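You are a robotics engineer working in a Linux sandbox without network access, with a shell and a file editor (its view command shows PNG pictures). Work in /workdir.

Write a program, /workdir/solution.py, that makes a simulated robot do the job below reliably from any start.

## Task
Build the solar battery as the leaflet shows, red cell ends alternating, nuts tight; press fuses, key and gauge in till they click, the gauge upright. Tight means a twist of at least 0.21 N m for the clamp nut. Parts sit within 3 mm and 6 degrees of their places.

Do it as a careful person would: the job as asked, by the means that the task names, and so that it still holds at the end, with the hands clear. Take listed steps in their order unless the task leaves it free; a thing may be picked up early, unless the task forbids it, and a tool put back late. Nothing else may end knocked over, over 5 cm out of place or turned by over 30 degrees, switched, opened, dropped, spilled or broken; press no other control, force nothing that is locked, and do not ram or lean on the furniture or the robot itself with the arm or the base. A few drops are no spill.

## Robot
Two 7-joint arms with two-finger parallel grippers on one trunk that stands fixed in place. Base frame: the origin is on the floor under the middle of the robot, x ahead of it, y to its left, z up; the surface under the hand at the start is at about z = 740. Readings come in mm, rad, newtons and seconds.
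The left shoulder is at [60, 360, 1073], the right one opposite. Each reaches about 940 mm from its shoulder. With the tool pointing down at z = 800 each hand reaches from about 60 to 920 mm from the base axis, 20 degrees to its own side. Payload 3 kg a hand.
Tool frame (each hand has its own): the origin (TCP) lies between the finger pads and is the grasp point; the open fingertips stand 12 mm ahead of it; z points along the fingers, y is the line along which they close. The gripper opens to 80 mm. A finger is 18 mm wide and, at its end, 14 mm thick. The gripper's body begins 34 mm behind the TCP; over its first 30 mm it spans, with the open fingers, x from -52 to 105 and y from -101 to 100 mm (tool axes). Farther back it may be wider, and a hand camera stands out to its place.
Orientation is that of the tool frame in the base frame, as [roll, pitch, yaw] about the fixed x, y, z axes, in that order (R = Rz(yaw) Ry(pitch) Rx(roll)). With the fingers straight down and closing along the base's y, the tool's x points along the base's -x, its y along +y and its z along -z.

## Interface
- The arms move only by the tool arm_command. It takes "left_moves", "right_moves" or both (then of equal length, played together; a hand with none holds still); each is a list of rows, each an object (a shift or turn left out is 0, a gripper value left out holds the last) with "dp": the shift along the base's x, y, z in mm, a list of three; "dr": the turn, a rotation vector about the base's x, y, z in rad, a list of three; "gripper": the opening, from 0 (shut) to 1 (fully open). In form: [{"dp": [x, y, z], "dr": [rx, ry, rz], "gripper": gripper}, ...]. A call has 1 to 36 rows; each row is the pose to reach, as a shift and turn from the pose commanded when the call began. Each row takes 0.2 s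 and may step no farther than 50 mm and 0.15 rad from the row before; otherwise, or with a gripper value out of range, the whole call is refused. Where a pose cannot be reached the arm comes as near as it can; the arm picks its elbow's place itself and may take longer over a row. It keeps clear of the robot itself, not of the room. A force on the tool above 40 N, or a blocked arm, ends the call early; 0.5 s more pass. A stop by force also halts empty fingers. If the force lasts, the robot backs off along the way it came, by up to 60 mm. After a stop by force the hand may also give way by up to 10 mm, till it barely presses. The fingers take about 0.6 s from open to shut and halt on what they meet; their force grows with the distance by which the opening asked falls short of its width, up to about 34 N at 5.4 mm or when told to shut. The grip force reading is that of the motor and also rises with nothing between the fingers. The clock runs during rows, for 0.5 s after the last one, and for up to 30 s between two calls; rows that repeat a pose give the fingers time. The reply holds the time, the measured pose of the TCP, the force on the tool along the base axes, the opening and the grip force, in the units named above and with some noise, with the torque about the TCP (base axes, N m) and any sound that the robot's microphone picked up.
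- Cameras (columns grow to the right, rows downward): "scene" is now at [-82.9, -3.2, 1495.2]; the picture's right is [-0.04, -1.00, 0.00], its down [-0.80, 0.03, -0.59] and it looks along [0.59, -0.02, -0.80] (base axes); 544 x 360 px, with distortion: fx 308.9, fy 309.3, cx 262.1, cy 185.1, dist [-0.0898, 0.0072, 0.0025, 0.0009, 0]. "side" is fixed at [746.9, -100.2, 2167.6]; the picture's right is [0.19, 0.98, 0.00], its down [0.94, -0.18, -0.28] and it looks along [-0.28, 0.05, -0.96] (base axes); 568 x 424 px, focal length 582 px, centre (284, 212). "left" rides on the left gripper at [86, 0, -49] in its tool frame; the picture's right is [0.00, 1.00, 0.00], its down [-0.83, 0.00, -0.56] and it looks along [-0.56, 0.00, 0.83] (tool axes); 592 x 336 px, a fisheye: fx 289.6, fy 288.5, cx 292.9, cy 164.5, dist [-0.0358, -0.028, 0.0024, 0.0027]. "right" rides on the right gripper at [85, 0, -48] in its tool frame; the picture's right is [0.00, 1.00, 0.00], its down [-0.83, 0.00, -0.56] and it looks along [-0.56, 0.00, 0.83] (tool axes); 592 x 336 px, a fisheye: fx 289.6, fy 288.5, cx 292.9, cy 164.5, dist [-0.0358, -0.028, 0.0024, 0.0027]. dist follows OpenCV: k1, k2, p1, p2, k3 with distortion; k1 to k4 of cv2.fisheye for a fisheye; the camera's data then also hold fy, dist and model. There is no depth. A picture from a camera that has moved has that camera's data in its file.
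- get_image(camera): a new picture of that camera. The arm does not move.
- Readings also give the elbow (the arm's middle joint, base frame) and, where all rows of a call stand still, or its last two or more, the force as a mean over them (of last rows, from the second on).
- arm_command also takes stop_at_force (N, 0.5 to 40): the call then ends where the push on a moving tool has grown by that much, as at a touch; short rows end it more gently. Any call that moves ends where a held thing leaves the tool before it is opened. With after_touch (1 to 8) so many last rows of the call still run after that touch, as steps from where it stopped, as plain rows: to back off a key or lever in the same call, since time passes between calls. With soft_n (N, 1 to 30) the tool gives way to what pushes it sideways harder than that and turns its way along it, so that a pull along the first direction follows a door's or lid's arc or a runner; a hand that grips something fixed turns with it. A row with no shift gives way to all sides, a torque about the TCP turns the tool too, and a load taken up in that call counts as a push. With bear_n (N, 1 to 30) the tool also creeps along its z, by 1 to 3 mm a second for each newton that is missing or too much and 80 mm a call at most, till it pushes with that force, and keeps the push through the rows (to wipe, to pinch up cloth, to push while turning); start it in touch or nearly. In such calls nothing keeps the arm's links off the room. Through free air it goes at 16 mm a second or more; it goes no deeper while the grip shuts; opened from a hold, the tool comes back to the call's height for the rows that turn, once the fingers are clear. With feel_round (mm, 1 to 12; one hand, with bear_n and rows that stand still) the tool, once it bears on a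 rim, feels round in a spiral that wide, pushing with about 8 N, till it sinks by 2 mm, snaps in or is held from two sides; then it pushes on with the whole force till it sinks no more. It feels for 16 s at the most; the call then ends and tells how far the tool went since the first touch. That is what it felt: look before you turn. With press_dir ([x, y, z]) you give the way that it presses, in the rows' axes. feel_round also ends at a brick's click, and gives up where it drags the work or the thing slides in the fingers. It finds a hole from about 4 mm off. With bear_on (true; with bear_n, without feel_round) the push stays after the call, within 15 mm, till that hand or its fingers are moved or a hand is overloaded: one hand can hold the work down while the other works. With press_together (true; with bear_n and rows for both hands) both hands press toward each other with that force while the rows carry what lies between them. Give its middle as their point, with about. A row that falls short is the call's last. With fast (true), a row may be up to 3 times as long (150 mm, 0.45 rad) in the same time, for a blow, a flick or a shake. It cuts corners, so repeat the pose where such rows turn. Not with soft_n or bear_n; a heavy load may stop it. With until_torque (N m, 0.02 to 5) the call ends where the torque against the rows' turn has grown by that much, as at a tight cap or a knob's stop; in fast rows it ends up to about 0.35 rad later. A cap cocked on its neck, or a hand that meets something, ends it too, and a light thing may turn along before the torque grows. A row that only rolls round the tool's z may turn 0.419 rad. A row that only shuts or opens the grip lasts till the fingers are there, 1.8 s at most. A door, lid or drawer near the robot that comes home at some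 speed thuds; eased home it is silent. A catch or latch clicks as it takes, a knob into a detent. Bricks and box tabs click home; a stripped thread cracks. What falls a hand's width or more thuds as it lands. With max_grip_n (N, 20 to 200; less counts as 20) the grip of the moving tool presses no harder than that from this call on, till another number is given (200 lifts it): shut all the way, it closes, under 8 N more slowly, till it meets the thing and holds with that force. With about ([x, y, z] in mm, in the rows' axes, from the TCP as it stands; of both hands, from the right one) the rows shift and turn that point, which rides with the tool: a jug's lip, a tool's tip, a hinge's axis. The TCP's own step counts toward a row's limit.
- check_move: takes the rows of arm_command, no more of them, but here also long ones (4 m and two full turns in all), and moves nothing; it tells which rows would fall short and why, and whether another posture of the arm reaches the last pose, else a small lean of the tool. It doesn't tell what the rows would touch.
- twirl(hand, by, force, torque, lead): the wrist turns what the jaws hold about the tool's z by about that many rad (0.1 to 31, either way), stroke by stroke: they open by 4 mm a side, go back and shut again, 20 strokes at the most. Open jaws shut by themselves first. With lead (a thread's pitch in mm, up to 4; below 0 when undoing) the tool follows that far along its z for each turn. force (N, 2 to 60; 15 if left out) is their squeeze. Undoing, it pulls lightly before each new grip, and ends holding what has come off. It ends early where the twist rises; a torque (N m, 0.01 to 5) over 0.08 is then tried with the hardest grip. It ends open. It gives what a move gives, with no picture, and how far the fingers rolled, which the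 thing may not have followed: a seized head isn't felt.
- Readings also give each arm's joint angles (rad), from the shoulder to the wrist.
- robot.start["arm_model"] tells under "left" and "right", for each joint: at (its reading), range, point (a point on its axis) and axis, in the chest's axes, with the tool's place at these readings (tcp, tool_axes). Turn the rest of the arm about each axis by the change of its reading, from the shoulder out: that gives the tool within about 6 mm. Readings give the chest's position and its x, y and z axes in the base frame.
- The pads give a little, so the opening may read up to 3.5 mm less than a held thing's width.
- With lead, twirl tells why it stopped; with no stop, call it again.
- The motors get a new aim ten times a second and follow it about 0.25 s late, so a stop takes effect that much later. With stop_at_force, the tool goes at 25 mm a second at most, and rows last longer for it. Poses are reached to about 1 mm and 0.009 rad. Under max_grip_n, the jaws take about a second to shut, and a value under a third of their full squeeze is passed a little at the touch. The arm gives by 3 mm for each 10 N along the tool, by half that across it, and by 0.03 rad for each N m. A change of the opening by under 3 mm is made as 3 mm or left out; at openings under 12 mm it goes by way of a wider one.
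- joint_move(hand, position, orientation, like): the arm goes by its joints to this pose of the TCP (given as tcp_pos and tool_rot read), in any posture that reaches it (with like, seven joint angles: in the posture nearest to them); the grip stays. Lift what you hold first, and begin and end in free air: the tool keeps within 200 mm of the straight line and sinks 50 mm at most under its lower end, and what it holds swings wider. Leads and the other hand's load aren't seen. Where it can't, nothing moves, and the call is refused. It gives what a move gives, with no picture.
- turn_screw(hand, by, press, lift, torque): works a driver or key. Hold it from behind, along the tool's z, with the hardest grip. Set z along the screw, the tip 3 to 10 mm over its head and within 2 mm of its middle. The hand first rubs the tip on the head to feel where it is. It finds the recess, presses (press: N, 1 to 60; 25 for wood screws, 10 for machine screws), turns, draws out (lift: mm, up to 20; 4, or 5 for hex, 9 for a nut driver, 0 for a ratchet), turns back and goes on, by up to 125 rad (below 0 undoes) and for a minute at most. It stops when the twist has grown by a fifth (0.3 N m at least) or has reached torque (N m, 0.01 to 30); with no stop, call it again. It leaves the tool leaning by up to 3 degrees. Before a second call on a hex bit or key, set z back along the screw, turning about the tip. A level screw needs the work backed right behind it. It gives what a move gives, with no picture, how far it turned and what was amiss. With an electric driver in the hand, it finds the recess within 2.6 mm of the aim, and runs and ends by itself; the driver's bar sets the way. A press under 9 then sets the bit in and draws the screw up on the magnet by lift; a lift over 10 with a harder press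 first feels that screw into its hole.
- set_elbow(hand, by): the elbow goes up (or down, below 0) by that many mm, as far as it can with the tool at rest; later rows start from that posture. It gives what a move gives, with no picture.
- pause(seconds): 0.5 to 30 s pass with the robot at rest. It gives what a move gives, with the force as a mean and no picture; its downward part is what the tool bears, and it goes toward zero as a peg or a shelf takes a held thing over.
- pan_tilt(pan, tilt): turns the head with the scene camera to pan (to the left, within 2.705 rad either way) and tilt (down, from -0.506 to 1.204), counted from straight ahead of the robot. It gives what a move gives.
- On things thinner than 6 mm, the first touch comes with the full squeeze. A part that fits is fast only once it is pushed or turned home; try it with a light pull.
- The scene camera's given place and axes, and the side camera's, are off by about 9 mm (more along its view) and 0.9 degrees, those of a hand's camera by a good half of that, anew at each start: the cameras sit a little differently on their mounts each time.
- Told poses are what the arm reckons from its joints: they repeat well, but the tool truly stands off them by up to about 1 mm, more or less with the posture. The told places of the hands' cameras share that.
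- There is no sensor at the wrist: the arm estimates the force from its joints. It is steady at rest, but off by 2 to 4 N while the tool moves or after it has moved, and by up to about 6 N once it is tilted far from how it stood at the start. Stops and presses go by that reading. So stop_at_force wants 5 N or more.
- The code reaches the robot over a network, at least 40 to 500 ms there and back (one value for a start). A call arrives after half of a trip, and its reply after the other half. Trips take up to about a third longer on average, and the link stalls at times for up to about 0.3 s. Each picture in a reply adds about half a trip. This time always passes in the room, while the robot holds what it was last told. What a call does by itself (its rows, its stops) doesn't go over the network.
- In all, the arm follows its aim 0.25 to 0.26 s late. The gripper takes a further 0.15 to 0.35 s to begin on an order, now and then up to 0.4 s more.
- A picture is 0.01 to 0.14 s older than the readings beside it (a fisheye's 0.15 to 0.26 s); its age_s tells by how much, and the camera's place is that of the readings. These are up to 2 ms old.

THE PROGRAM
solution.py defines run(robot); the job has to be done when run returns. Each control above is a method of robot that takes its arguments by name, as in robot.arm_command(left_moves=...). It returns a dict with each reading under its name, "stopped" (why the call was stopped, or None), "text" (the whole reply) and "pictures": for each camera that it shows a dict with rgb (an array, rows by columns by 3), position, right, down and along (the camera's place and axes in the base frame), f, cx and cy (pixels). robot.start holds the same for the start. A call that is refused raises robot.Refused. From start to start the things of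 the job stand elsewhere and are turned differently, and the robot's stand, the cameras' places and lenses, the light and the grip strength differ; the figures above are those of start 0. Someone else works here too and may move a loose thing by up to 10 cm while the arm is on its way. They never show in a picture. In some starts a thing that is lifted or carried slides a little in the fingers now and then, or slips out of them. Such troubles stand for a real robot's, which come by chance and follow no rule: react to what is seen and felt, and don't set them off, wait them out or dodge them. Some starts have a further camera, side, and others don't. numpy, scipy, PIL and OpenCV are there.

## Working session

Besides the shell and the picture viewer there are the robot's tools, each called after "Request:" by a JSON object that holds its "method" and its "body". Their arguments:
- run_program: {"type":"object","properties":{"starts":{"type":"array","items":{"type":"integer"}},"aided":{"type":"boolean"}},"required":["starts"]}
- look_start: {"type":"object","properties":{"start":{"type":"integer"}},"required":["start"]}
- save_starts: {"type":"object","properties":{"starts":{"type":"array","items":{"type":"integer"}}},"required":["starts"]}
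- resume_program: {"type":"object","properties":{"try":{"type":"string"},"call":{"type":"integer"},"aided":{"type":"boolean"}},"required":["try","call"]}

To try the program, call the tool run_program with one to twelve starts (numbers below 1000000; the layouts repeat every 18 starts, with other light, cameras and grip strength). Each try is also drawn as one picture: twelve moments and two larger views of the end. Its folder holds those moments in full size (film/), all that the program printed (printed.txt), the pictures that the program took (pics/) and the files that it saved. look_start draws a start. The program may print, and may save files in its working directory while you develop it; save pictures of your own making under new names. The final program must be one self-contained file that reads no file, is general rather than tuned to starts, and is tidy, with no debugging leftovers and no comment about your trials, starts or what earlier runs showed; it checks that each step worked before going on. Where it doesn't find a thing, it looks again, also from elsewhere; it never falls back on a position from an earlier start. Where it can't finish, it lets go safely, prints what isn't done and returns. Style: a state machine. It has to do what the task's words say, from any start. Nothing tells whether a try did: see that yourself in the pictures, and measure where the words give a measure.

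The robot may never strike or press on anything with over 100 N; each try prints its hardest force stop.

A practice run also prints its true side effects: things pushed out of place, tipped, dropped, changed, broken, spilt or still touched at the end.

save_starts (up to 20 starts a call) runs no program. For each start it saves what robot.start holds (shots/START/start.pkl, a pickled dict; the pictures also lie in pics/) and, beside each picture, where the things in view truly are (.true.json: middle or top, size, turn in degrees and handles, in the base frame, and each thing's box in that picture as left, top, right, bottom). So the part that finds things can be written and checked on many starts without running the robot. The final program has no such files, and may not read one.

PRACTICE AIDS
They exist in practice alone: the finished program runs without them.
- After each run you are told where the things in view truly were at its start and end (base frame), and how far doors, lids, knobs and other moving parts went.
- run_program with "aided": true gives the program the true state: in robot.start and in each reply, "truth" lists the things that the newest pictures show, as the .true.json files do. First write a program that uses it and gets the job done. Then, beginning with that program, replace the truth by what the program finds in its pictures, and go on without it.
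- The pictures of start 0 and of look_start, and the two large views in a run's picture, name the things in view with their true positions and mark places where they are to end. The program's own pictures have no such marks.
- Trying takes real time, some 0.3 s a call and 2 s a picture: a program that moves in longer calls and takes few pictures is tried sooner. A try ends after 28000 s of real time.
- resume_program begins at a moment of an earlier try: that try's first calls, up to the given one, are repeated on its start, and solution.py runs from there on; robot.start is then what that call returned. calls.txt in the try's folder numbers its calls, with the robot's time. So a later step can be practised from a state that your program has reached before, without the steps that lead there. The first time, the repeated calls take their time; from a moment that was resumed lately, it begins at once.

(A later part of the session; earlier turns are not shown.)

```bash
cd /workdir && ls && wc -l src/*.py
```

```text
base.py
build.py
crop.py
dev.py
devrun.py
dims.py
ed.py
ex1.py
ex2.py
geo.py
lg.py
mock.py
old
pics
rehearse.py
runs
sfm.py
shots
smoke.py
solution.py
src
start0
stats.py
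t1.py
t10.py
t2.py
t3.py
t4.py
t5.py
t6.py
t6split.py
t7.py
t8.py
t9.py
tmp
top.py
tr.sh
up.py
vw.py
x_dbg.py
x_torque.py
   105 src/a_geometry.py
   325 src/b_models.py
    58 src/c_hand.py
   403 src/d_vision.py
   159 src/e_arm.py
    68 src/f_room.py
   245 src/g_finder.py
   136 src/h_motion.py
   264 src/i_plan.py
   394 src/j_job.py
  2157 total
```

```bash
cd /workdir && cat src/j_job.py
```

```text
# ---------------------------------------------------------------- the job

SURVEY_SPOTS = [(-200, 400), (-40, 400), (130, 400), (130, 140), (-40, 140), (-200, 140)]
CASE_VIEWS = [(290, 0.9, 0.55), (290, 0.0, 0.7), (270, -1.2, 0.35), (250, -2.5, 0.2)]
HEAD_TURNS = [(0.0, 0.9), (0.0, 1.1), (0.3, 0.9), (-0.3, 0.9), (0.0, 0.7)]
NEAR = Leeway((6, 6, 2), (0.01, 0.01, 0.15))
UNSTEADY = Leeway((4, 4, 4), (0.05, 0.05, 0.05))
SIGHTED = Leeway((4, 4, 2), (0.004, 0.004, 0.03))
HALF_TURN = pose(axes=rot(Z * PI))
MOST_TROUBLES, MOST_PLANS, TIGHT = 8, 20, 0.3


class Job(Mover):
    """The state machine. Each state is a method that returns the next one.

    views are those of the work in hand. lost are the things that have to be looked for, as they were last known.
    """

    def __init__(self, robot):
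        super().__init__(robot)
        self.steps, self.views, self.lost = leaflet_steps(), [], []
        self.step = self.steps[0]
        self.plan = self.on_table = None

    def run(self, state):
        while state:
            try:
                state = state()
            except (Trouble, self.robot.Refused) as trouble:
                print(f"{self.step.shape.name}: {trouble}")
                self.step.troubles += 1
                beyond = self.step.troubles - MOST_TROUBLES
                state = self.recover if beyond < 3 else self.give_up if beyond == 3 else None
        left = [step.shape.name for step in self.steps if not step.part]
        print("not done: " + ", ".join(left) if left else "the battery is built")

    # ------------------------------------------------------------ knowing where things are

    def find_case(self):
        picture = self.robot.start["pictures"]["scene"]
        if self.step.troubles:
            for arm in self.arms:
                self.park(arm, 250)
            pan, tilt = HEAD_TURNS[(self.step.troubles - 1) % len(HEAD_TURNS)]
            self.robot.pan_tilt(pan=pan, tilt=tilt)
            picture = self.robot.get_image(camera="scene")["pictures"]["scene"]
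        T = find_case(View(picture, Lens()))
        if T is None:
            raise Trouble("the case is not to be seen")
        self.case = Thing(CASE, pose([*T[:2, 3], TABLE_Z], rot(Z * heading(T))))
        behind = Shape("room for the leaflet", [box(300, 600, (0, 4), "white")], step=10)
        self.things = [self.case, Thing(behind, self.case.T @ pose([225, 0, 130], LEAFLET.rests[0]))]
        return self.survey

    def look_over_table(self, arm):
        yaws = np.roll([0, -0.5 * arm.side, 0.5 * arm.side], self.step.troubles)
        views = [self.look_at(arm, apply(self.case.T, [x, arm.side * y, 0]), 300, yaws, (0.15, 0.35, 0.55, 0.75))
                 for x, y in SURVEY_SPOTS]
        return [view for view in views if view]

    def survey(self):
        views = []
        for arm in self.arms:
            own = self.look_over_table(arm)
            own += [self.look_at(arm, apply(self.case.T, [-40, 0, 35]), distance, arm.side * yaw * np.array([1, 0.8, 0.6]),
                                 (lean, lean + 0.2, lean - 0.2)) for distance, yaw, lean in CASE_VIEWS]
            own = [view for view in own if view]
            self.case.T = calibrate_on_case(arm.lens, own[-7:])
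            views += own
        self.case.T = fit(CASE, shifted(self.case.T, Z * (TABLE_Z - self.case.T[2, 3])), views, STANDING, reaches=(3, 2, 1.5))
        chart = Chart(views, [self.case, find_leaflet(views, self.case)])
        chart.find([PRESSURE_PLATE, FULL_RACK, BLOCK] + [CELL] * 4)
        chart.find([LINK] * 3 + [GAUGE, KEY, NUT, NUT, *FUSES.values()])
        chart.find(list(TERMINALS.values()))
        self.things, self.on_table = chart.things, chart.on_table & ~chart.clutter()
        for thing in list(self.things):
            if thing.shape is FULL_RACK:
                thing.shape = RACK
                self.things += [Thing(INSULATOR, thing.T @ pose([0, y, RACK_FLOOR])) for y in RACK_Y]
        self.discover(views)
        return self.choose

    def missing(self):
        wanted = Counter([RACK, BLOCK] + [step.shape for step in self.steps])
        return list((wanted - Counter(thing.shape for thing in self.things)).elements())

    def discover(self, views):
        """Adds the missing things that the views show, however they lie."""
        if views and self.missing():
            chart, step = Chart(views, self.things, self.on_table), self.step
            chart.find([shape for shape in self.missing() if not shape.grips])
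            guesses = [Thing(step.shape, self.case.T @ step.place @ turn, fitted=True) for turn in (np.eye(4), HALF_TURN)]
            chart.find_again([shape for shape in self.missing() if shape.grips], self.lost + guesses)
            self.things += [replace(thing, fitted=False) for thing in chart.things[len(self.things):]]
        self.lost = [thing for thing in self.lost if thing.shape in self.missing()]
        for gauge in (thing for thing in self.things if thing.shape is GAUGE and thing.upright and not thing.fitted):
            others = self.around(gauge)
            if near := best_views(views, apply(gauge.T, GAUGE.high * Z), others, 4):
                gauge.T = dial_upward(gauge.T, near, others)

    def lose(self, thing):
        self.things.remove(thing)
        self.lost.append(thing)

    def look_round(self, thing):
        """Views from three sides of the place where a thing was, or to which it fell."""
        level = level_at(thing.middle, self.around())
        spot = np.r_[thing.middle[:2], min(thing.middle[2], level + thing.shape.radius)]
        arm = min(self.arms, key=lambda arm: abs(length((spot - arm.pivots[0])[:2]) - 520))
        turn = (0.0, 0.5, -0.5)[self.step.troubles % 3]
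        views = [self.look_at(arm, spot, 270, yaw + turn + np.array([0, 0.4, -0.4]), (0.45, 0.25, 0.05)) for yaw in (-1.3, 0, 1.3)]
        return [view for view in views if view]

    def search(self):
        views = []
        for thing in self.lost:
            if thing in self.lost:
                views += self.look_round(thing)
                self.discover(views)
        for arm in self.arms:
            if self.lost or self.step.shape in self.missing():
                views += self.look_over_table(arm)
                self.discover(views)
        if self.step.shape in self.missing():
            raise Trouble("it is nowhere to be seen")
        self.lost = []
        return self.choose

    def sighted(self, part, leeway, least=0.5):
        """Fits the part to the views. Tells whether the newest ones bear it out."""
        others = self.around(part)
        T = fit(part.shape, part.T, self.views, leeway, others, (6, 5, 4, 3, 2, 2, 1.5))
        if judged(part.shape, T, self.views[-2:], others).quality < least:
            return False
        part.T = dial_upward(T, self.views, others) if part.shape is GAUGE and part in self.around() and part.upright else T
        return True

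    def sight(self, arm, part, leeway, least=0.5):
        """Takes another view of a part before the hand goes on to it, and sees that its neighbours are where they were."""
        self.views.append(self.look(arm))
        gone = [] if self.step.troubles > 1 else [
            thing for thing in self.around(part, self.case) if not thing.fitted and thing.shape is not LEAFLET
            and length(thing.middle - arm.T[:3, 3]) < 280 and is_gone(thing, self.views[-1], self.around(thing))]
        for thing in gone:
            self.lose(thing)
        if gone or not self.sighted(part, leeway, least):
            raise Trouble(f"the {(gone or [part])[0].shape.name} is not where it was")

    def watch(self, arm):
        """Looks how the part sits in the hand. Returns the view."""
        part, view = arm.held, self.look(arm)
        if arm.has_lost():
            raise Trouble(f"the {part.shape.name} has slipped out of the hand")
        part.T = in_fingers(part, arm.T, view)
        arm.in_hand = inv(arm.T) @ part.T
        return view

    def seat(self):
        """The step's place, as the views show it."""
        others = [thing for thing in self.things if thing is not self.case]
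        frame = fit(CASE, self.case.T, self.views, SIGHTED, others, (5, 4, 3, 2, 2, 1.5))
        note("case", pose_error(CASE, frame, self.case.T)[:3], *edge_match(CASE, frame, self.views, others))
        seat = frame @ inv(self.case.T) @ self.plan.target
        if self.step.shape is LINK or self.step.shape in TERMINALS.values():
            posts = []
            for cell in (thing for thing in self.things if thing.shape is CELL):
                if abs(apply(inv(self.case.T), cell.middle)[1] - self.step.place[1, 3]) < 33:
                    T = fit(CELL, frame @ inv(self.case.T) @ cell.T, self.views, Leeway((1, 1, 1), (0.01, 0.01, 0.02)),
                            [thing for thing in self.things if thing is not cell], (4, 3, 2, 2, 1.5))
                    both = apply(T, [(x, 0, WASHER_TOP) for x in (-POST_X, POST_X)])
                    posts.append(both[length(both - seat[:3, 3]).argmin()])
            seat = pose(np.mean(posts, 0), seat[:3, :3])
        return seat

    def at_place(self, shape, T):
        """Whether a thing of this shape and pose is the step's part, at or over its place."""
        return shape is self.step.shape and length((T - self.case.T @ self.step.place)[:2, 3]) < 4

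    # ------------------------------------------------------------ taking a part

    def choose(self):
        todo = [step for step in self.steps if not step.part]
        if not todo or todo[0].troubles >= MOST_TROUBLES or todo[0].plans >= MOST_PLANS:
            return self.finish
        self.step, self.plan = todo[0], None
        if self.lost or self.step.shape in self.missing():
            return self.search
        self.step.plans += 1
        self.plan = next_plan(self.arms, self.things, todo, self.case, self.on_table)
        if not self.plan:
            self.lose(next(thing for thing in self.things if thing.shape is self.step.shape and not thing.fitted))
            raise Trouble("no hand can take it to its place")
        return self.approach

    def widest(self, T, width, things):
        """How far the fingers can open round a part of this width."""
        plays = [play for play in (9, 6, 4) if clearance(T, width + 2 * play, things) >= 1]
        return min(width + 2 * max(plays, default=LEAST_PLAY), FULL_OPENING)

    def approach(self):
        part, hold = self.plan.part, self.plan.holds[0]
        planned, self.views = part.T, []
        opening = self.widest(part.T @ hold.grip.T, hold.grip.width, self.around(part))
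        if not self.go(hold.arm, [shifted(part.T @ hold.grip.T, Z * HOVER)], opening):
            raise Trouble(f"there is no way to the {part.shape.name}")
        self.sight(hold.arm, part, NEAR)
        off = pose_error(part.shape, part.T, planned)
        return self.grasp if length(off[:3]) < 6 and length(off[3:]) < 0.2 else self.choose

    def close_in(self, hold, part, leeway, lowest):
        """Lets the open hand down round a part, looking at it on the way, and shuts the fingers."""
        arm, grip = hold.arm, hold.grip
        arm.line(shifted(part.T @ grip.T, Z * 40))
        self.sight(arm, part, leeway)
        goal = part.T @ grip.T
        goal[2, 3] = max(goal[2, 3], lowest)
        arm.line(shifted(goal, Z * 32))
        if arm.touch(goal, 8, 4.5):
            raise Trouble(f"the {arm.name} hand met something on its way to the {part.shape.name}")
        self.sight(arm, part, leeway, 0.3)
        arm.grip = grip
        arm.fingers(0)
        if arm.has_lost() or arm.opening > grip.width + 1.5:
            raise Trouble(f"the fingers did not close on the {part.shape.name}")
        arm.held, arm.in_hand = part, squared(inv(arm.T) @ part.T, grip)
        part.T = arm.T @ arm.in_hand

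    def grasp(self):
        part, hold = self.plan.part, self.plan.holds[0]
        level = max(TABLE_Z, foot_of(part))
        self.close_in(hold, part, NEAR, (part.T @ hold.grip.T)[2, 3] + level - foot_of(part) - 0.5)
        if self.step.ending == "screw" and self.at_place(part.shape, part.T):
            return self.tighten
        self.watch(hold.arm)
        hold.arm.line(shifted(hold.arm.T, Z * HOVER), shift=25)
        return self.hand_over if len(self.plan.holds) > 1 else self.carry

    def hand_over(self):
        part, (first, second) = self.plan.part, self.plan.holds
        giver, taker, self.views = first.arm, second.arm, []
        if not self.go(giver, [self.plan.meeting @ inv(giver.in_hand)]):
            raise Trouble("there is no way to the meeting place")
        self.watch(giver)
        if not self.go(taker, [shifted(part.T @ second.grip.T, Z * 90)], second.grip.width + 10):
            raise Trouble("there is no way to the meeting place")
        self.sight(taker, part, UNSTEADY)
        self.close_in(second, part, UNSTEADY, TABLE_Z)
        giver.held = None
        giver.fingers(first.grip.width + 10)
        giver.line(giver.T @ pose(-Z * 70), shift=20)
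        self.watch(taker)
        self.park(giver, giver.side * self.case.T[1, 3] + 120)
        return self.carry

    # ------------------------------------------------------------ setting it down

    def carry(self):
        arm, part = self.plan.holds[-1].arm, self.plan.part
        fitting = self.at_place(part.shape, self.plan.target)
        if not self.go(arm, [shifted(self.plan.target @ inv(arm.in_hand), Z * (70 + self.step.entry * fitting))]):
            raise Trouble(f"there is no way to the place of the {part.shape.name}")
        self.views = [self.watch(arm)]
        return self.insert if fitting else self.put_down

    def put_down(self):
        arm, part = self.plan.holds[-1].arm, self.plan.part
        goal = self.plan.target @ inv(arm.in_hand)
        arm.line(shifted(goal, Z * 30), shift=25)
        if not arm.touch(shifted(goal, Z * 8), 6, 4.5):
            arm.touch(shifted(goal, -Z * 6), 6, 1.5)
        self.release(arm)
        part.T = shifted(self.plan.target, (part.T - self.plan.target)[:3, 3] * [1, 1, 0])
        if arm.grip.rough or not self.sighted(part, NEAR, 0.6):
            self.lose(part)
        return self.choose

    def release(self, arm):
        """Lets go and rises, with a view from down there and one from above."""
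        arm.held = None
        arm.fingers(self.widest(arm.T, arm.grip.width, self.around(self.plan.part)))
        self.views = [self.look(arm)]
        arm.line(shifted(arm.T, Z * 75), shift=20)
        self.views.append(self.look(arm))

    def insert(self):
        arm, step = self.plan.holds[-1].arm, self.step
        arm.line(shifted(self.seat() @ inv(arm.in_hand), Z * (step.entry + 18)), shift=25)
        self.views.append(self.watch(arm))
        goal, clicks = self.seat() @ inv(arm.in_hand), arm.clicks

        def height():
            return arm.T[2, 3] - goal[2, 3]

        arm.line(shifted(goal, Z * (step.entry + 6)))
        arm.touch(shifted(goal, -Z * 8), 7, 2)
        note("sunk", arm.T[:3, 3] - goal[:3, 3], arm.force)
        if height() > step.entry - 4 and arm.clicks == clicks:
            arm.press(10, 3, feel_round=3 + min(step.troubles, 2))
            note("felt", arm.T[:3, 3] - goal[:3, 3], arm.force)
            if height() > step.entry - 3 and arm.clicks == clicks:
                raise Trouble("it does not go in")
        if step.ending == "screw":
            return self.tighten
        if step.ending == "click" or height() > 4:
            arm.press(28 if step.ending == "click" else 12)
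            note("pressed", arm.T[:3, 3] - goal[:3, 3], arm.force)
        if step.ending == "click" and arm.clicks == clicks:
            raise Trouble("it does not click")
        self.release(arm)
        return self.check

    def tighten(self):
        arm, nut = self.plan.holds[-1].arm, self.plan.part
        centre = np.r_[arm.T[:2, 3], (self.plan.target @ inv(arm.in_hand))[2, 3] + 2.5]
        arm.held, nut.T = None, self.plan.target
        for _ in range(4):
            tight = arm.twirl(22, TIGHT)
            note("twirl", tight, arm.T[:3, 3] - centre)
            arm.line(pose(centre, rot(Z * yaw_and_tilt(arm.unwound(0.5))[0]) @ DOWN))
            if tight:
                self.release(arm)
                return self.check
        raise Trouble("it does not come tight")

    def check(self):
        part, others, seat = self.plan.part, self.around(self.plan.part), self.seat()
        T = fit(part.shape, seat, self.views, Leeway((3, 3, 3), (0.05, 0.05, 0.05)), others)
        if part.shape is GAUGE:
            T = dial_upward(T, self.views, others)
        off, quality = pose_error(part.shape, T, seat), judged(part.shape, T, self.views, others).quality
        note("check", off[:3], np.degrees(off[3:]).round(1), quality)
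        if quality < 0.42 or np.any(np.abs(off) > [3.5, 3.5, 3.5, 0.11, 0.11, 0.08]):
            raise Trouble("it does not sit in its place")
        if part.shape.folds == 1 and judged(part.shape, T @ HALF_TURN, self.views, others).quality > quality:
            raise Trouble("it is the wrong way round")
        part.T, part.fitted, self.step.part = self.plan.target, True, part
        return self.choose

    # ------------------------------------------------------------ when something went wrong

    def recover(self):
        """Frees the hands. A part that is still held is put down, any other one is looked for."""
        plan, self.plan = self.plan, None
        if plan:
            self.step.setbacks.update(hold.grip for hold in plan.holds)
        for arm in self.arms:
            if arm.held and arm.has_lost():
                arm.held = None
            if not arm.held and arm.grip and arm.opening < arm.grip.width + 3:
                arm.fingers(arm.grip.width + 6)
        if plan and plan.part in self.around():
            self.lose(plan.part)
        for arm in sorted(self.arms, key=lambda arm: arm.T[2, 2]):
            self.draw_back(arm)
        for arm in self.arms:
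            if arm.held:
                self.plan = Planner(self.arms, self.around(), Counter()).unload(arm, self.on_table)
                return self.carry
        return self.find_case if self.on_table is None else self.choose

    def draw_back(self, arm):
        """Takes the hand up out of tight places, or back if it lies level."""
        way = Z if arm.T[2, 2] < -0.7 else -arm.T[:3, 2]
        tight = self.room_for(arm, arm.T, arm.opening) < FAR
        goal = self.cruising(arm, shifted(arm.unwound(0.15), 70 * way * tight), 0)
        if not np.allclose(goal, arm.T):
            arm.line(goal, shift=20)

    def give_up(self):
        """Sets down what is still held right where the hand is."""
        for arm in self.arms:
            if arm.held:
                arm.touch(shifted(arm.T, Z * (TABLE_Z - 5 - foot_of(arm.held))), 6, 5)
                arm.held = None
                arm.fingers(arm.grip.width + 8)
                arm.play(between(arm.T, shifted(arm.T, Z * 100), shift=20))
        return self.finish

    def finish(self):
        for arm in self.arms:
            self.park(arm, 100)


def squared(in_hand, grip):
    """A part's pose in the hand once the pads have turned it square and pushed it to the middle."""
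    in_hand = turned(in_hand, swing(in_hand[:3, :3] @ grip.T[:3, 1], Y), apply(in_hand, grip.T[:3, 3]))
    return shifted(in_hand, -Y * apply(in_hand, grip.T[:3, 3])[1])


def run(robot):
    job = Job(robot)
    job.run(job.find_case)
```

```bash
cd /workdir && cat src/g_finder.py src/h_motion.py
```

```text
# ---------------------------------------------------------------- finding things

CHART_STEP = 5.0
CHART_X, CHART_Y = np.arange(150, 1000, CHART_STEP), np.arange(-750, 850, CHART_STEP)
LOOKALIKES = {"red": {"red", "orange"}, "orange": {"red", "orange", "wood", "brass"}, "blue": {"blue"},
              "yellow": {"yellow", "lime", "brass"}, "lime": {"yellow", "lime"}}


class Chart:
    """What a set of views shows on the table beside the known things."""

    def __init__(self, views, things, on_table=None):
        self.views, self.things = views, list(things)
        self.open = [~view.covered(things) for view in views]
        self.on_table = self.table_top() if on_table is None else on_table

    def greenness(self):
        """For each point of the chart, how much it looks like the table, and how well it is seen."""
        found = self.votes(lattice(CHART_X, CHART_Y, [TABLE_Z]), [COLOURS.index("table")], self.open)
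        return [chart.reshape(len(CHART_X), -1) for chart in found]

    def table_top(self):
        """Which points of the chart are on the table and not behind the leaflet."""
        points = lattice(CHART_X, CHART_Y, [TABLE_Z])
        green = points[ndimage.binary_opening(self.greenness()[0] > 0.6, iterations=2).ravel(), :2]
        outline = ConvexHull(green, qhull_options="QJ").equations if len(green) > 3 else np.array([[0, 0, 1.0]])
        on_table = (points[:, :2] @ outline[:, :2].T + outline[:, 2]).max(1) < -3
        for leaflet in (thing for thing in self.things if thing.shape is LEAFLET):
            local = apply(inv(leaflet.T), points)
            on_table &= (local[:, 2] > 0) | (np.abs(local[:, 1]) > LEAFLET.high[1] + 8)
        return on_table

    def clutter(self):
        """Which points of the chart are taken up by things that are too broad for parts."""
        green, weight = self.greenness()
        core = ndimage.distance_transform_edt((green < 0.35) & (weight > 0.5) & self.on_table.reshape(green.shape))
        return ndimage.binary_dilation(core * CHART_STEP > 40, iterations=12).ravel()

    def votes(self, points, paints, masks):
        """How far the views agree that the points have one of these colours, and the weight of the views at each point."""
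        total, weight = np.zeros(len(points)), np.full(len(points), 0.2)
        for view, unexplained in zip(self.views, masks):
            distance = length(points - view.eye)
            near = np.flatnonzero(distance < 520)
            pixels = view.project(points[near])
            index = view.index(pixels)
            share = view.inside(pixels) * unexplained[index] * np.minimum(300 / distance[near], 1.5) ** 2
            total[near] += share * np.max([view.colours[paint][index] for paint in paints], 0) / 255
            weight[near] += share
        return total / weight, weight

    def spots(self, shape, rest, count, masks):
        """The places at which the views show most of the shape's colours."""
        lying = apply(resting(shape, rest, np.zeros(3), TABLE_Z), shape.hull)
        extent = np.ptp(lying, axis=0)
        points = lattice(CHART_X, CHART_Y, [TABLE_Z + max(0.6 * extent[2], extent[2] - 40)])
        painted = np.bincount(shape.paint, shape.area, len(COLOURS)) * [colour != "metal" for colour in COLOURS]
        chart = self.votes(points, np.flatnonzero(painted > 0.05 * shape.area.sum()), masks)[0].reshape(len(CHART_X), -1)
        inner, outer = (ndimage.gaussian_filter(chart, size / CHART_STEP).ravel()
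                        for size in (0.25 * extent[:2].min(), 0.8 * extent[:2].max()))
        chart = (inner - outer) * self.on_table
        found, least = [], max(0.15, 0.35 * chart.max())
        while len(found) < count and chart.max() > least:
            found.append(points[chart.argmax()])
            chart[length(points - found[-1]) < 6 + 0.6 * extent[:2].max()] = 0
        return found

    def near(self, point):
        return best_views(self.views, point, self.things, 4) or self.views[-4:]

    def standing(self, shape, count):
        """Candidates for things of a shape that stand on the table as they usually do."""
        return [examine(shape, shape.rests[0], at, TABLE_Z, near, self.things)
                for at in self.spots(shape, shape.rests[0], count + (2 if shape.radius > 50 else 4), self.open)
                if (near := best_views(self.views, at, self.things, 4))]

    def tumbled(self, shape, count):
        """Candidates for things of a shape that lie any way: also on other things, or propped up by them."""
        masks = [~view.covered(self.things, LOOKALIKES.get(shape.colour)) for view in self.views]
        found = []
        for k, rest in enumerate(shape.rests):
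            for at in self.spots(shape, rest, count + 2, masks):
                top = level_at(at, self.things)
                levels = {TABLE_Z, top} | ({TABLE_Z + RACK_FLOOR} if shape is INSULATOR and k == 0 and top > TABLE_Z else set())
                for level in levels:
                    found.append(examine(shape, rest, at, level, self.near([*at[:2], top + 10]), self.things))
                    found[-1].quality -= 0.04 * (k > 0)
        found.sort(key=lambda thing: -thing.quality)
        if found and found[min(count, len(found)) - 1].quality < 0.75:
            found += [propped(thing, self.near(thing.middle + 10 * Z), self.things) for thing in found[:count + 5]]
        return found

    def take(self, pool, wanted, least=0.5):
        """Adds the best of the candidates to the known things, as far as they are wanted and there is room for them."""
        wanted, found = list(wanted), []
        for thing in sorted(pool, key=lambda thing: -thing.quality):
            if thing.quality > least and thing.shape in wanted and not any(overlap(thing, t) for t in self.things + found):
                wanted.remove(thing.shape)
                found.append(thing)
        self.things += found
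        self.open = [was & ~view.covered(found) for was, view in zip(self.open, self.views)]

    def find(self, wanted):
        self.take([thing for shape, count in Counter(wanted).items() for thing in self.standing(shape, count)], wanted)

    def find_again(self, wanted, guesses):
        """Finds things that may lie any way. guesses are things as they may well be."""
        pool = [settled(guess, self.near(guess.middle + guess.shape.radius * Z), self.things)
                for guess in guesses if guess.shape in wanted]
        self.take(pool + [thing for shape, count in Counter(wanted).items() for thing in self.tumbled(shape, count)], wanted)


def best_views(views, point, things, count):
    """The nearest views that show a point, from different sides."""
    point = np.asarray(point)
    showing = [view for view in views if view.sees(point[None], things)[0] and view.inside(view.project(point), 12)]
    chosen = []
    while showing and len(chosen) < count:
        chosen.append(min(showing, key=lambda view: length(view.eye - point) * (1 + sum(
            0.5 * ramp(angle(view.eye - point, other.eye - point), 0.5, 0) for other in chosen))))
        showing.remove(chosen[-1])
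    return chosen


def judged(shape, T, views, things):
    """The thing at this pose, with how well the views bear it out, from 0 to 1."""
    good, covered = colour_match(shape, T, views, things)
    match, count = edge_match(shape, T, views, things)
    return Thing(shape, T, quality=math.sqrt(good[0] / (covered + 20) * match * count / (count + 6)))


def turns_of(shape, rest, step):
    """The turns about the vertical that give the shape, in this rest, a different look."""
    upright = abs(rest[2, 2]) > 0.99
    if upright and not shape.folds:
        return [0.0]
    return np.arange(0, 2 * PI / (shape.folds if upright else 1) - 1e-6, step)


def examine(shape, rest, at, level, views, things):
    """The shape at the pose near a place that suits the views best, when it lies in this rest."""
    step, radius = float(np.clip(9 / shape.radius, 0.08, PI / 10)), float(np.clip(0.7 * shape.radius, 12, 70))
    rough = sorted(placements(shape, rest, at, level, views, things, radius, turns_of(shape, rest, step)),
                   key=lambda placement: -placement[0])
    rival = next((T for _, T in rough if length(rotvec(T @ inv(rough[0][1]))) > 1), None)
    found = []
    for T in [rough[0][1]] + [rival] * (rival is not None):
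        reach = np.arange(-3, 3.1) * max(1.0, radius / 15)
        turns = np.arange(-3, 4) * step / 2 if len(rough) > 1 else [0.0]
        T = snapped(shape, T, views, things, lattice(reach, reach, [0]), turns)
        found.append(judged(shape, fit(shape, T, views, STANDING, things, (3, 2, 2, 1.5)), views, things))
    return max(found, key=lambda thing: thing.quality)


def settled(guess, views, things):
    """The thing at the pose near a guess, or a little over it, that suits the views best."""
    shifts = lattice(*[np.arange(-4, 4.1, 2)] * 2, np.arange(-2, 13, 2))
    T = snapped(guess.shape, guess.T, views, things, shifts, [0.0])
    thing = judged(guess.shape, fit(guess.shape, T, views, Leeway((3, 3, 3), (0.05, 0.05, 0.1)), things), views, things)
    return replace(thing, fitted=guess.fitted, quality=thing.quality + 0.03)


def propped(rough, views, things):
    """The thing at the pose, tilted any way from a rough one, that suits the views best."""
    shape, T = rough.shape, rough.T
    for turn, axis in itertools.product((0.4, 0.3, 0.2, 0.15, 0.1), (X, Y, Z)):
        shifts = lattice(*[np.arange(-2, 3) * turn * shape.radius / 4] * 3)
        poses = [turned(T, axis * turn * k, apply(T, shape.middle)) for k in (0, -1, 1)]
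        scores = np.array([2 * good - covered for good, covered in (colour_match(shape, P, views, things, shifts) for P in poses)])
        best, shift = np.unravel_index(scores.argmax(), scores.shape)
        T = shifted(poses[best], shifts[shift])
    T = fit(shape, fit(shape, T, views, LOOSE, things), views, LOOSE, things)
    if shape is INSULATOR and T[2, 2] < 0:
        T = turned(T, T[:3, 0] * PI, apply(T, shape.middle))
    if not shape.folds and abs(T[2, 2]) < 0.9:
        T = T @ pose(axes=rot(Z * math.atan2(-T[2, 1], -T[2, 0])))
    thing = judged(shape, T, views, things)
    return replace(thing, quality=thing.quality - 0.07 - 0.05 * max(0, TABLE_Z - 1.5 - foot_of(thing)))


def is_gone(thing, view, others):
    """Whether the view shows the thing's place, and something else there."""
    good, covered = colour_match(thing.shape, thing.T, [view], others)
    return covered > 400 and good[0] < 0.2 * covered


def in_fingers(part, tool, view):
    """A held part's pose: between the pads as before, unless the view shows that it has slid down and turned."""
    shape, closing = part.shape, tool[:3, 1]
    firm = fit(shape, part.T, [view], Leeway((0.3, 1, 0.05), (0.002, 0.002, 0.002), tool[:3, :3]), (), (3, 2, 1.5, 1.5))
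    fall = unit(closing * closing[2] - Z)
    shifts = np.outer(np.arange(-2, 12.1), fall)
    poses = [turned(firm, closing * turn, tool[:3, 3]) for turn in np.arange(-3, 4) * 0.05]
    scores = np.array([ridge_match(shape, T, [view], (), shifts) for T in poses])
    turn, shift = np.unravel_index(scores.argmax(), scores.shape)
    leeway = Leeway((0.5, 1, 2), (0.002, 0.05, 0.002), np.array([np.cross(closing, fall), closing, fall]).T)
    slid = fit(shape, shifted(poses[turn], shifts[shift]), [view], leeway, (), (3, 2, 1.5, 1.5))
    return slid if judged(shape, slid, [view], ()).quality > judged(shape, firm, [view], ()).quality + 0.13 else firm


def overlap(a, b):
    """Whether two things can't both be where they seem to be."""
    if a.fitted and (b.fitted or b.shape is CASE) or (a.shape, b.shape) == (INSULATOR, RACK) and a.upright:
        return False
    return things_gap(a, b) < -3 or length(a.middle - b.middle) < 0.5 * np.min([t.shape.high - t.shape.low for t in (a, b)]) + 6


def find_leaflet(views, case):
    """The leaflet, which leans back behind the case."""
    T = resting(LEAFLET, LEAFLET.rests[0], apply(case.T, [245, 0, 0]), TABLE_Z)
    views = sorted(views, key=lambda view: -view.sees(apply(T, LEAFLET.skin[::9])).sum())[:8]
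    for step in (20, 8):
        shifts = lattice([0], np.arange(-6, 7) * step, [0])
        T = shifted(T, shifts[colour_match(LEAFLET, T, views, [case], shifts)[0].argmax()])
        T = snapped(LEAFLET, T, views, [case], lattice(*[np.arange(-7, 8) * 3] * 2, [0]), np.arange(-4, 5) * step / 500)
    return judged(LEAFLET, fit(LEAFLET, T, views, STANDING, [case]), views, [case])


def dial_ink(x, y):
    """How much red, green and blue the print takes from the gauge's dial: ticks, needle and lettering."""
    radius, bearing = np.hypot(x + 1.8, y), np.arctan2(y, x + 1.8)
    ticks = sum(ramp(radius * np.abs(bearing - tick), 1.8, 0) for tick in np.linspace(-PI / 3, PI / 3, 9))
    ticks, red = ticks * band(radius, 9.4, 11, 13, 14.6), bearing > 0.65
    black = (ramp(radius * np.abs(wrap(bearing - PI / 3)), 1.8, 0) * ramp(radius, 11, 9.4)
             + 0.5 * band(x, -10, -8.5, -6.5, -5) * ramp(np.abs(y), 8, 6.5))
    return black[..., None] + ticks[..., None] * np.where(red[..., None], [-0.5, 1.5, 1.5], [1.3, 0.2, 1.1])


def dial_upward(T, views, things):
    """The gauge's pose turned so that x points up its dial: to the middle of the scale, away from the lettering."""
    turns = np.radians(np.arange(360))
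    bearing, radius = np.meshgrid(turns, np.arange(2, 14, 0.5), indexing="ij")
    x, y = radius * np.cos(bearing), radius * np.sin(bearing)
    ink, score = dial_ink(x, y), np.zeros(len(turns))
    points = apply(T, np.stack([x, y, np.full(x.shape, GAUGE.high[2])], -1).reshape(-1, 3))
    for view in views:
        seen = view.sees(points, things).reshape(x.shape)
        if seen.mean() > 0.6:
            face = view.sample(view.project(points).reshape(*x.shape, 2))
            dark = 1 - face / np.percentile(face[seen], 80, axis=0)
            dark = (dark - dark[seen].mean(0)) * (seen * radius)[..., None] / length(view.eye - T[:3, 3]) ** 2
            score += [np.sum(np.roll(ink, k, 0) * dark) for k in range(len(turns))]
    return T @ pose(axes=rot(Z * turns[score.argmax()]))


# ---------------------------------------------------------------- moving and looking

CRUISE_Z = TABLE_Z + 180
ELBOW_ROOM, FARTHEST_ASIDE = 370.0, 760.0


def camera_pose(target, distance, yaw, lean):
    """The tool pose whose camera looks at the target, leaning that far from straight down."""
    axes = rot(Z * yaw) @ rot(Y * (CAMERA_PITCH - lean)) @ DOWN
    return pose(target - axes @ (distance * CAMERA_AXIS + CAMERA_PLACE), axes)


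class Mover:
    """Both arms amid the known things."""

    def __init__(self, robot):
        self.robot = robot
        self.arms = [Arm(robot, "right"), Arm(robot, "left")]
        self.case, self.things = None, []

    def other(self, arm):
        return self.arms[arm is self.arms[0]]

    def around(self, *excepted):
        """The things that stand somewhere, but for these."""
        held = [arm.held for arm in self.arms]
        return [thing for thing in self.things if thing not in excepted and thing not in held]

    def room_for(self, arm, T, opening):
        """The spare room of the hand, with what it holds, at a pose."""
        things, other = self.around(), self.other(arm)
        least = clearance(T, opening, things)
        if arm.held:
            carried = Thing(arm.held.shape, T @ arm.in_hand)
            least = min([least] + [things_gap(carried, thing) for thing in things])
        if length(T[:3, 3] - other.T[:3, 3]) < 550:
            least = min(least, hands_clearance(T, opening, other.T, other.opening))
        return least

    def admits(self, arm, T, opening):
        return stretch(arm, T) < 20 and self.room_for(arm, T, opening) >= 0

    def cruising(self, arm, T, extra):
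        """The pose raised, if need be, till the hand and what it holds pass over all but the leaflet."""
        low = hand_points(T, arm.opening)[:, 2].min()
        if arm.held:
            low = min(low, foot_of(Thing(arm.held.shape, T @ arm.in_hand)))
        return shifted(T, Z * max(0.0, CRUISE_Z + extra - low))

    def ways(self, arm, goal):
        """Lists of stops on the way to the goal, the safest first."""
        for extra in (0, 50, 120):
            over_here, over_there = self.cruising(arm, arm.T, extra), self.cruising(arm, goal, extra)
            yield [over_here, over_there, goal]
            yield [over_here, shifted(over_here, -X * (70 + extra)), shifted(over_there, -X * (70 + extra)), over_there, goal]
            level = pose([450, (arm.T[1, 3] + goal[1, 3]) / 2, max(1000, over_here[2, 3], over_there[2, 3])], DOWN)
            yield [over_here, level, over_there, goal]
        yield from ([over_there, goal], [over_here, goal], [level, over_there, goal], [over_here, level, goal], [level, goal])

    def route(self, arm, goal, opening):
        """The poses up, across and down to the goal; None if no way is clear and in reach."""
        needed = min(12, self.room_for(arm, arm.T, arm.opening), self.room_for(arm, goal, opening)) - 2
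        for stops in self.ways(arm, goal) if self.admits(arm, goal, opening) else ():
            poses, joints, at = [], arm.joints, arm.T
            for stop in stops:
                course = arm.course(joints, at, stop)
                if course is None:
                    break
                if not np.allclose(stop, at):
                    poses += between(at, stop, course[0])
                    if stop is not goal and length(stop[:3, 3] - at[:3, 3]) > 60:
                        poses.append(stop)
                joints, at = course[1], stop
            else:
                if wrist_clearance(arm, joints, self.around()) >= 0 and all(
                        self.room_for(arm, T, opening if T[2, 3] > arm.T[2, 3] else arm.opening) >= needed for T in poses):
                    return poses or [goal]
        return None

    def reach(self, arm, goals, opening=None):
        """Goes to the first of the goals to which there is a way, if need be from the ready posture. Tells whether it did."""
        width = arm.opening if opening is None else opening
        for afresh in (False, True):
            if afresh:
                goals = [goal for goal in goals if self.admits(arm, goal, width) and arm.course(*arm.ready, goal)]
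                if goals:
                    self.get_ready(arm)
            if poses := next(filter(None, (self.route(arm, goal, width) for goal in goals)), None):
                arm.travel(poses, opening)
                return True
        return False

    def get_ready(self, arm):
        """Brings the arm to the pose and posture from which the planner reckons."""
        joints, T = arm.ready
        arm.travel(self.route(arm, T, arm.opening) or between(arm.T, self.cruising(arm, arm.T, 130)))
        if np.abs(joints - arm.joints).max() > 0.3:
            arm.take_posture(joints, T)

    def go(self, arm, goals, opening=None):
        """Like reach, once the other arm is out of the way."""
        other = self.other(arm)
        farthest = max(other.side * T[1, 3] for T in (arm.T, goals[0]))
        if not other.held and other.side * other.T[1, 3] < min(farthest + ELBOW_ROOM, FARTHEST_ASIDE) - 5:
            self.park(other, max(farthest, other.side * self.case.T[1, 3] + 120))
        self.straighten(arm)
        return self.reach(arm, goals, opening)

    def straighten(self, arm):
        """The elbow creeps round as the arm works; this brings it back, with the empty hand well clear of all."""
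        if not arm.held and arm.usual_posture() is not None:
            high = self.cruising(arm, arm.T, 50)
            if self.room_for(arm, high, arm.opening) >= FAR and arm.follow(arm.joints, [high]) is not None:
                arm.line(high)
                if (joints := arm.usual_posture()) is not None:
                    arm.take_posture(joints, arm.T)

    def park(self, arm, farthest):
        """Takes the arm aside, so that the other one can come that far over to its side."""
        aside = arm.side * np.clip(farthest + ELBOW_ROOM, 330, FARTHEST_ASIDE)
        places = itertools.product((420, 520), (1080, 1000), (0, -0.8 * arm.side))
        if not self.reach(arm, [pose([x, aside, z], rot(Z * yaw) @ DOWN) for x, z, yaw in places]):
            raise Trouble(f"the {arm.name} arm finds no way aside")
        self.straighten(arm)

    def look(self, arm):
        """A view from the hand's camera. Its place is reckoned from the tool's, so that the two agree."""
        picture = self.robot.get_image(camera=arm.name)["pictures"][arm.name]
        return View(dict(picture, position=apply(arm.T, CAMERA_PLACE)), arm.lens, [(a.T, a.opening) for a in self.arms])

    def look_at(self, arm, target, distance, yaws, leans):
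        """A view of the target from the first pose that can be had, or None."""
        goals = [camera_pose(target, distance, yaw, lean) for yaw in yaws for lean in leans]
        return self.look(arm) if self.go(arm, goals) else None
```

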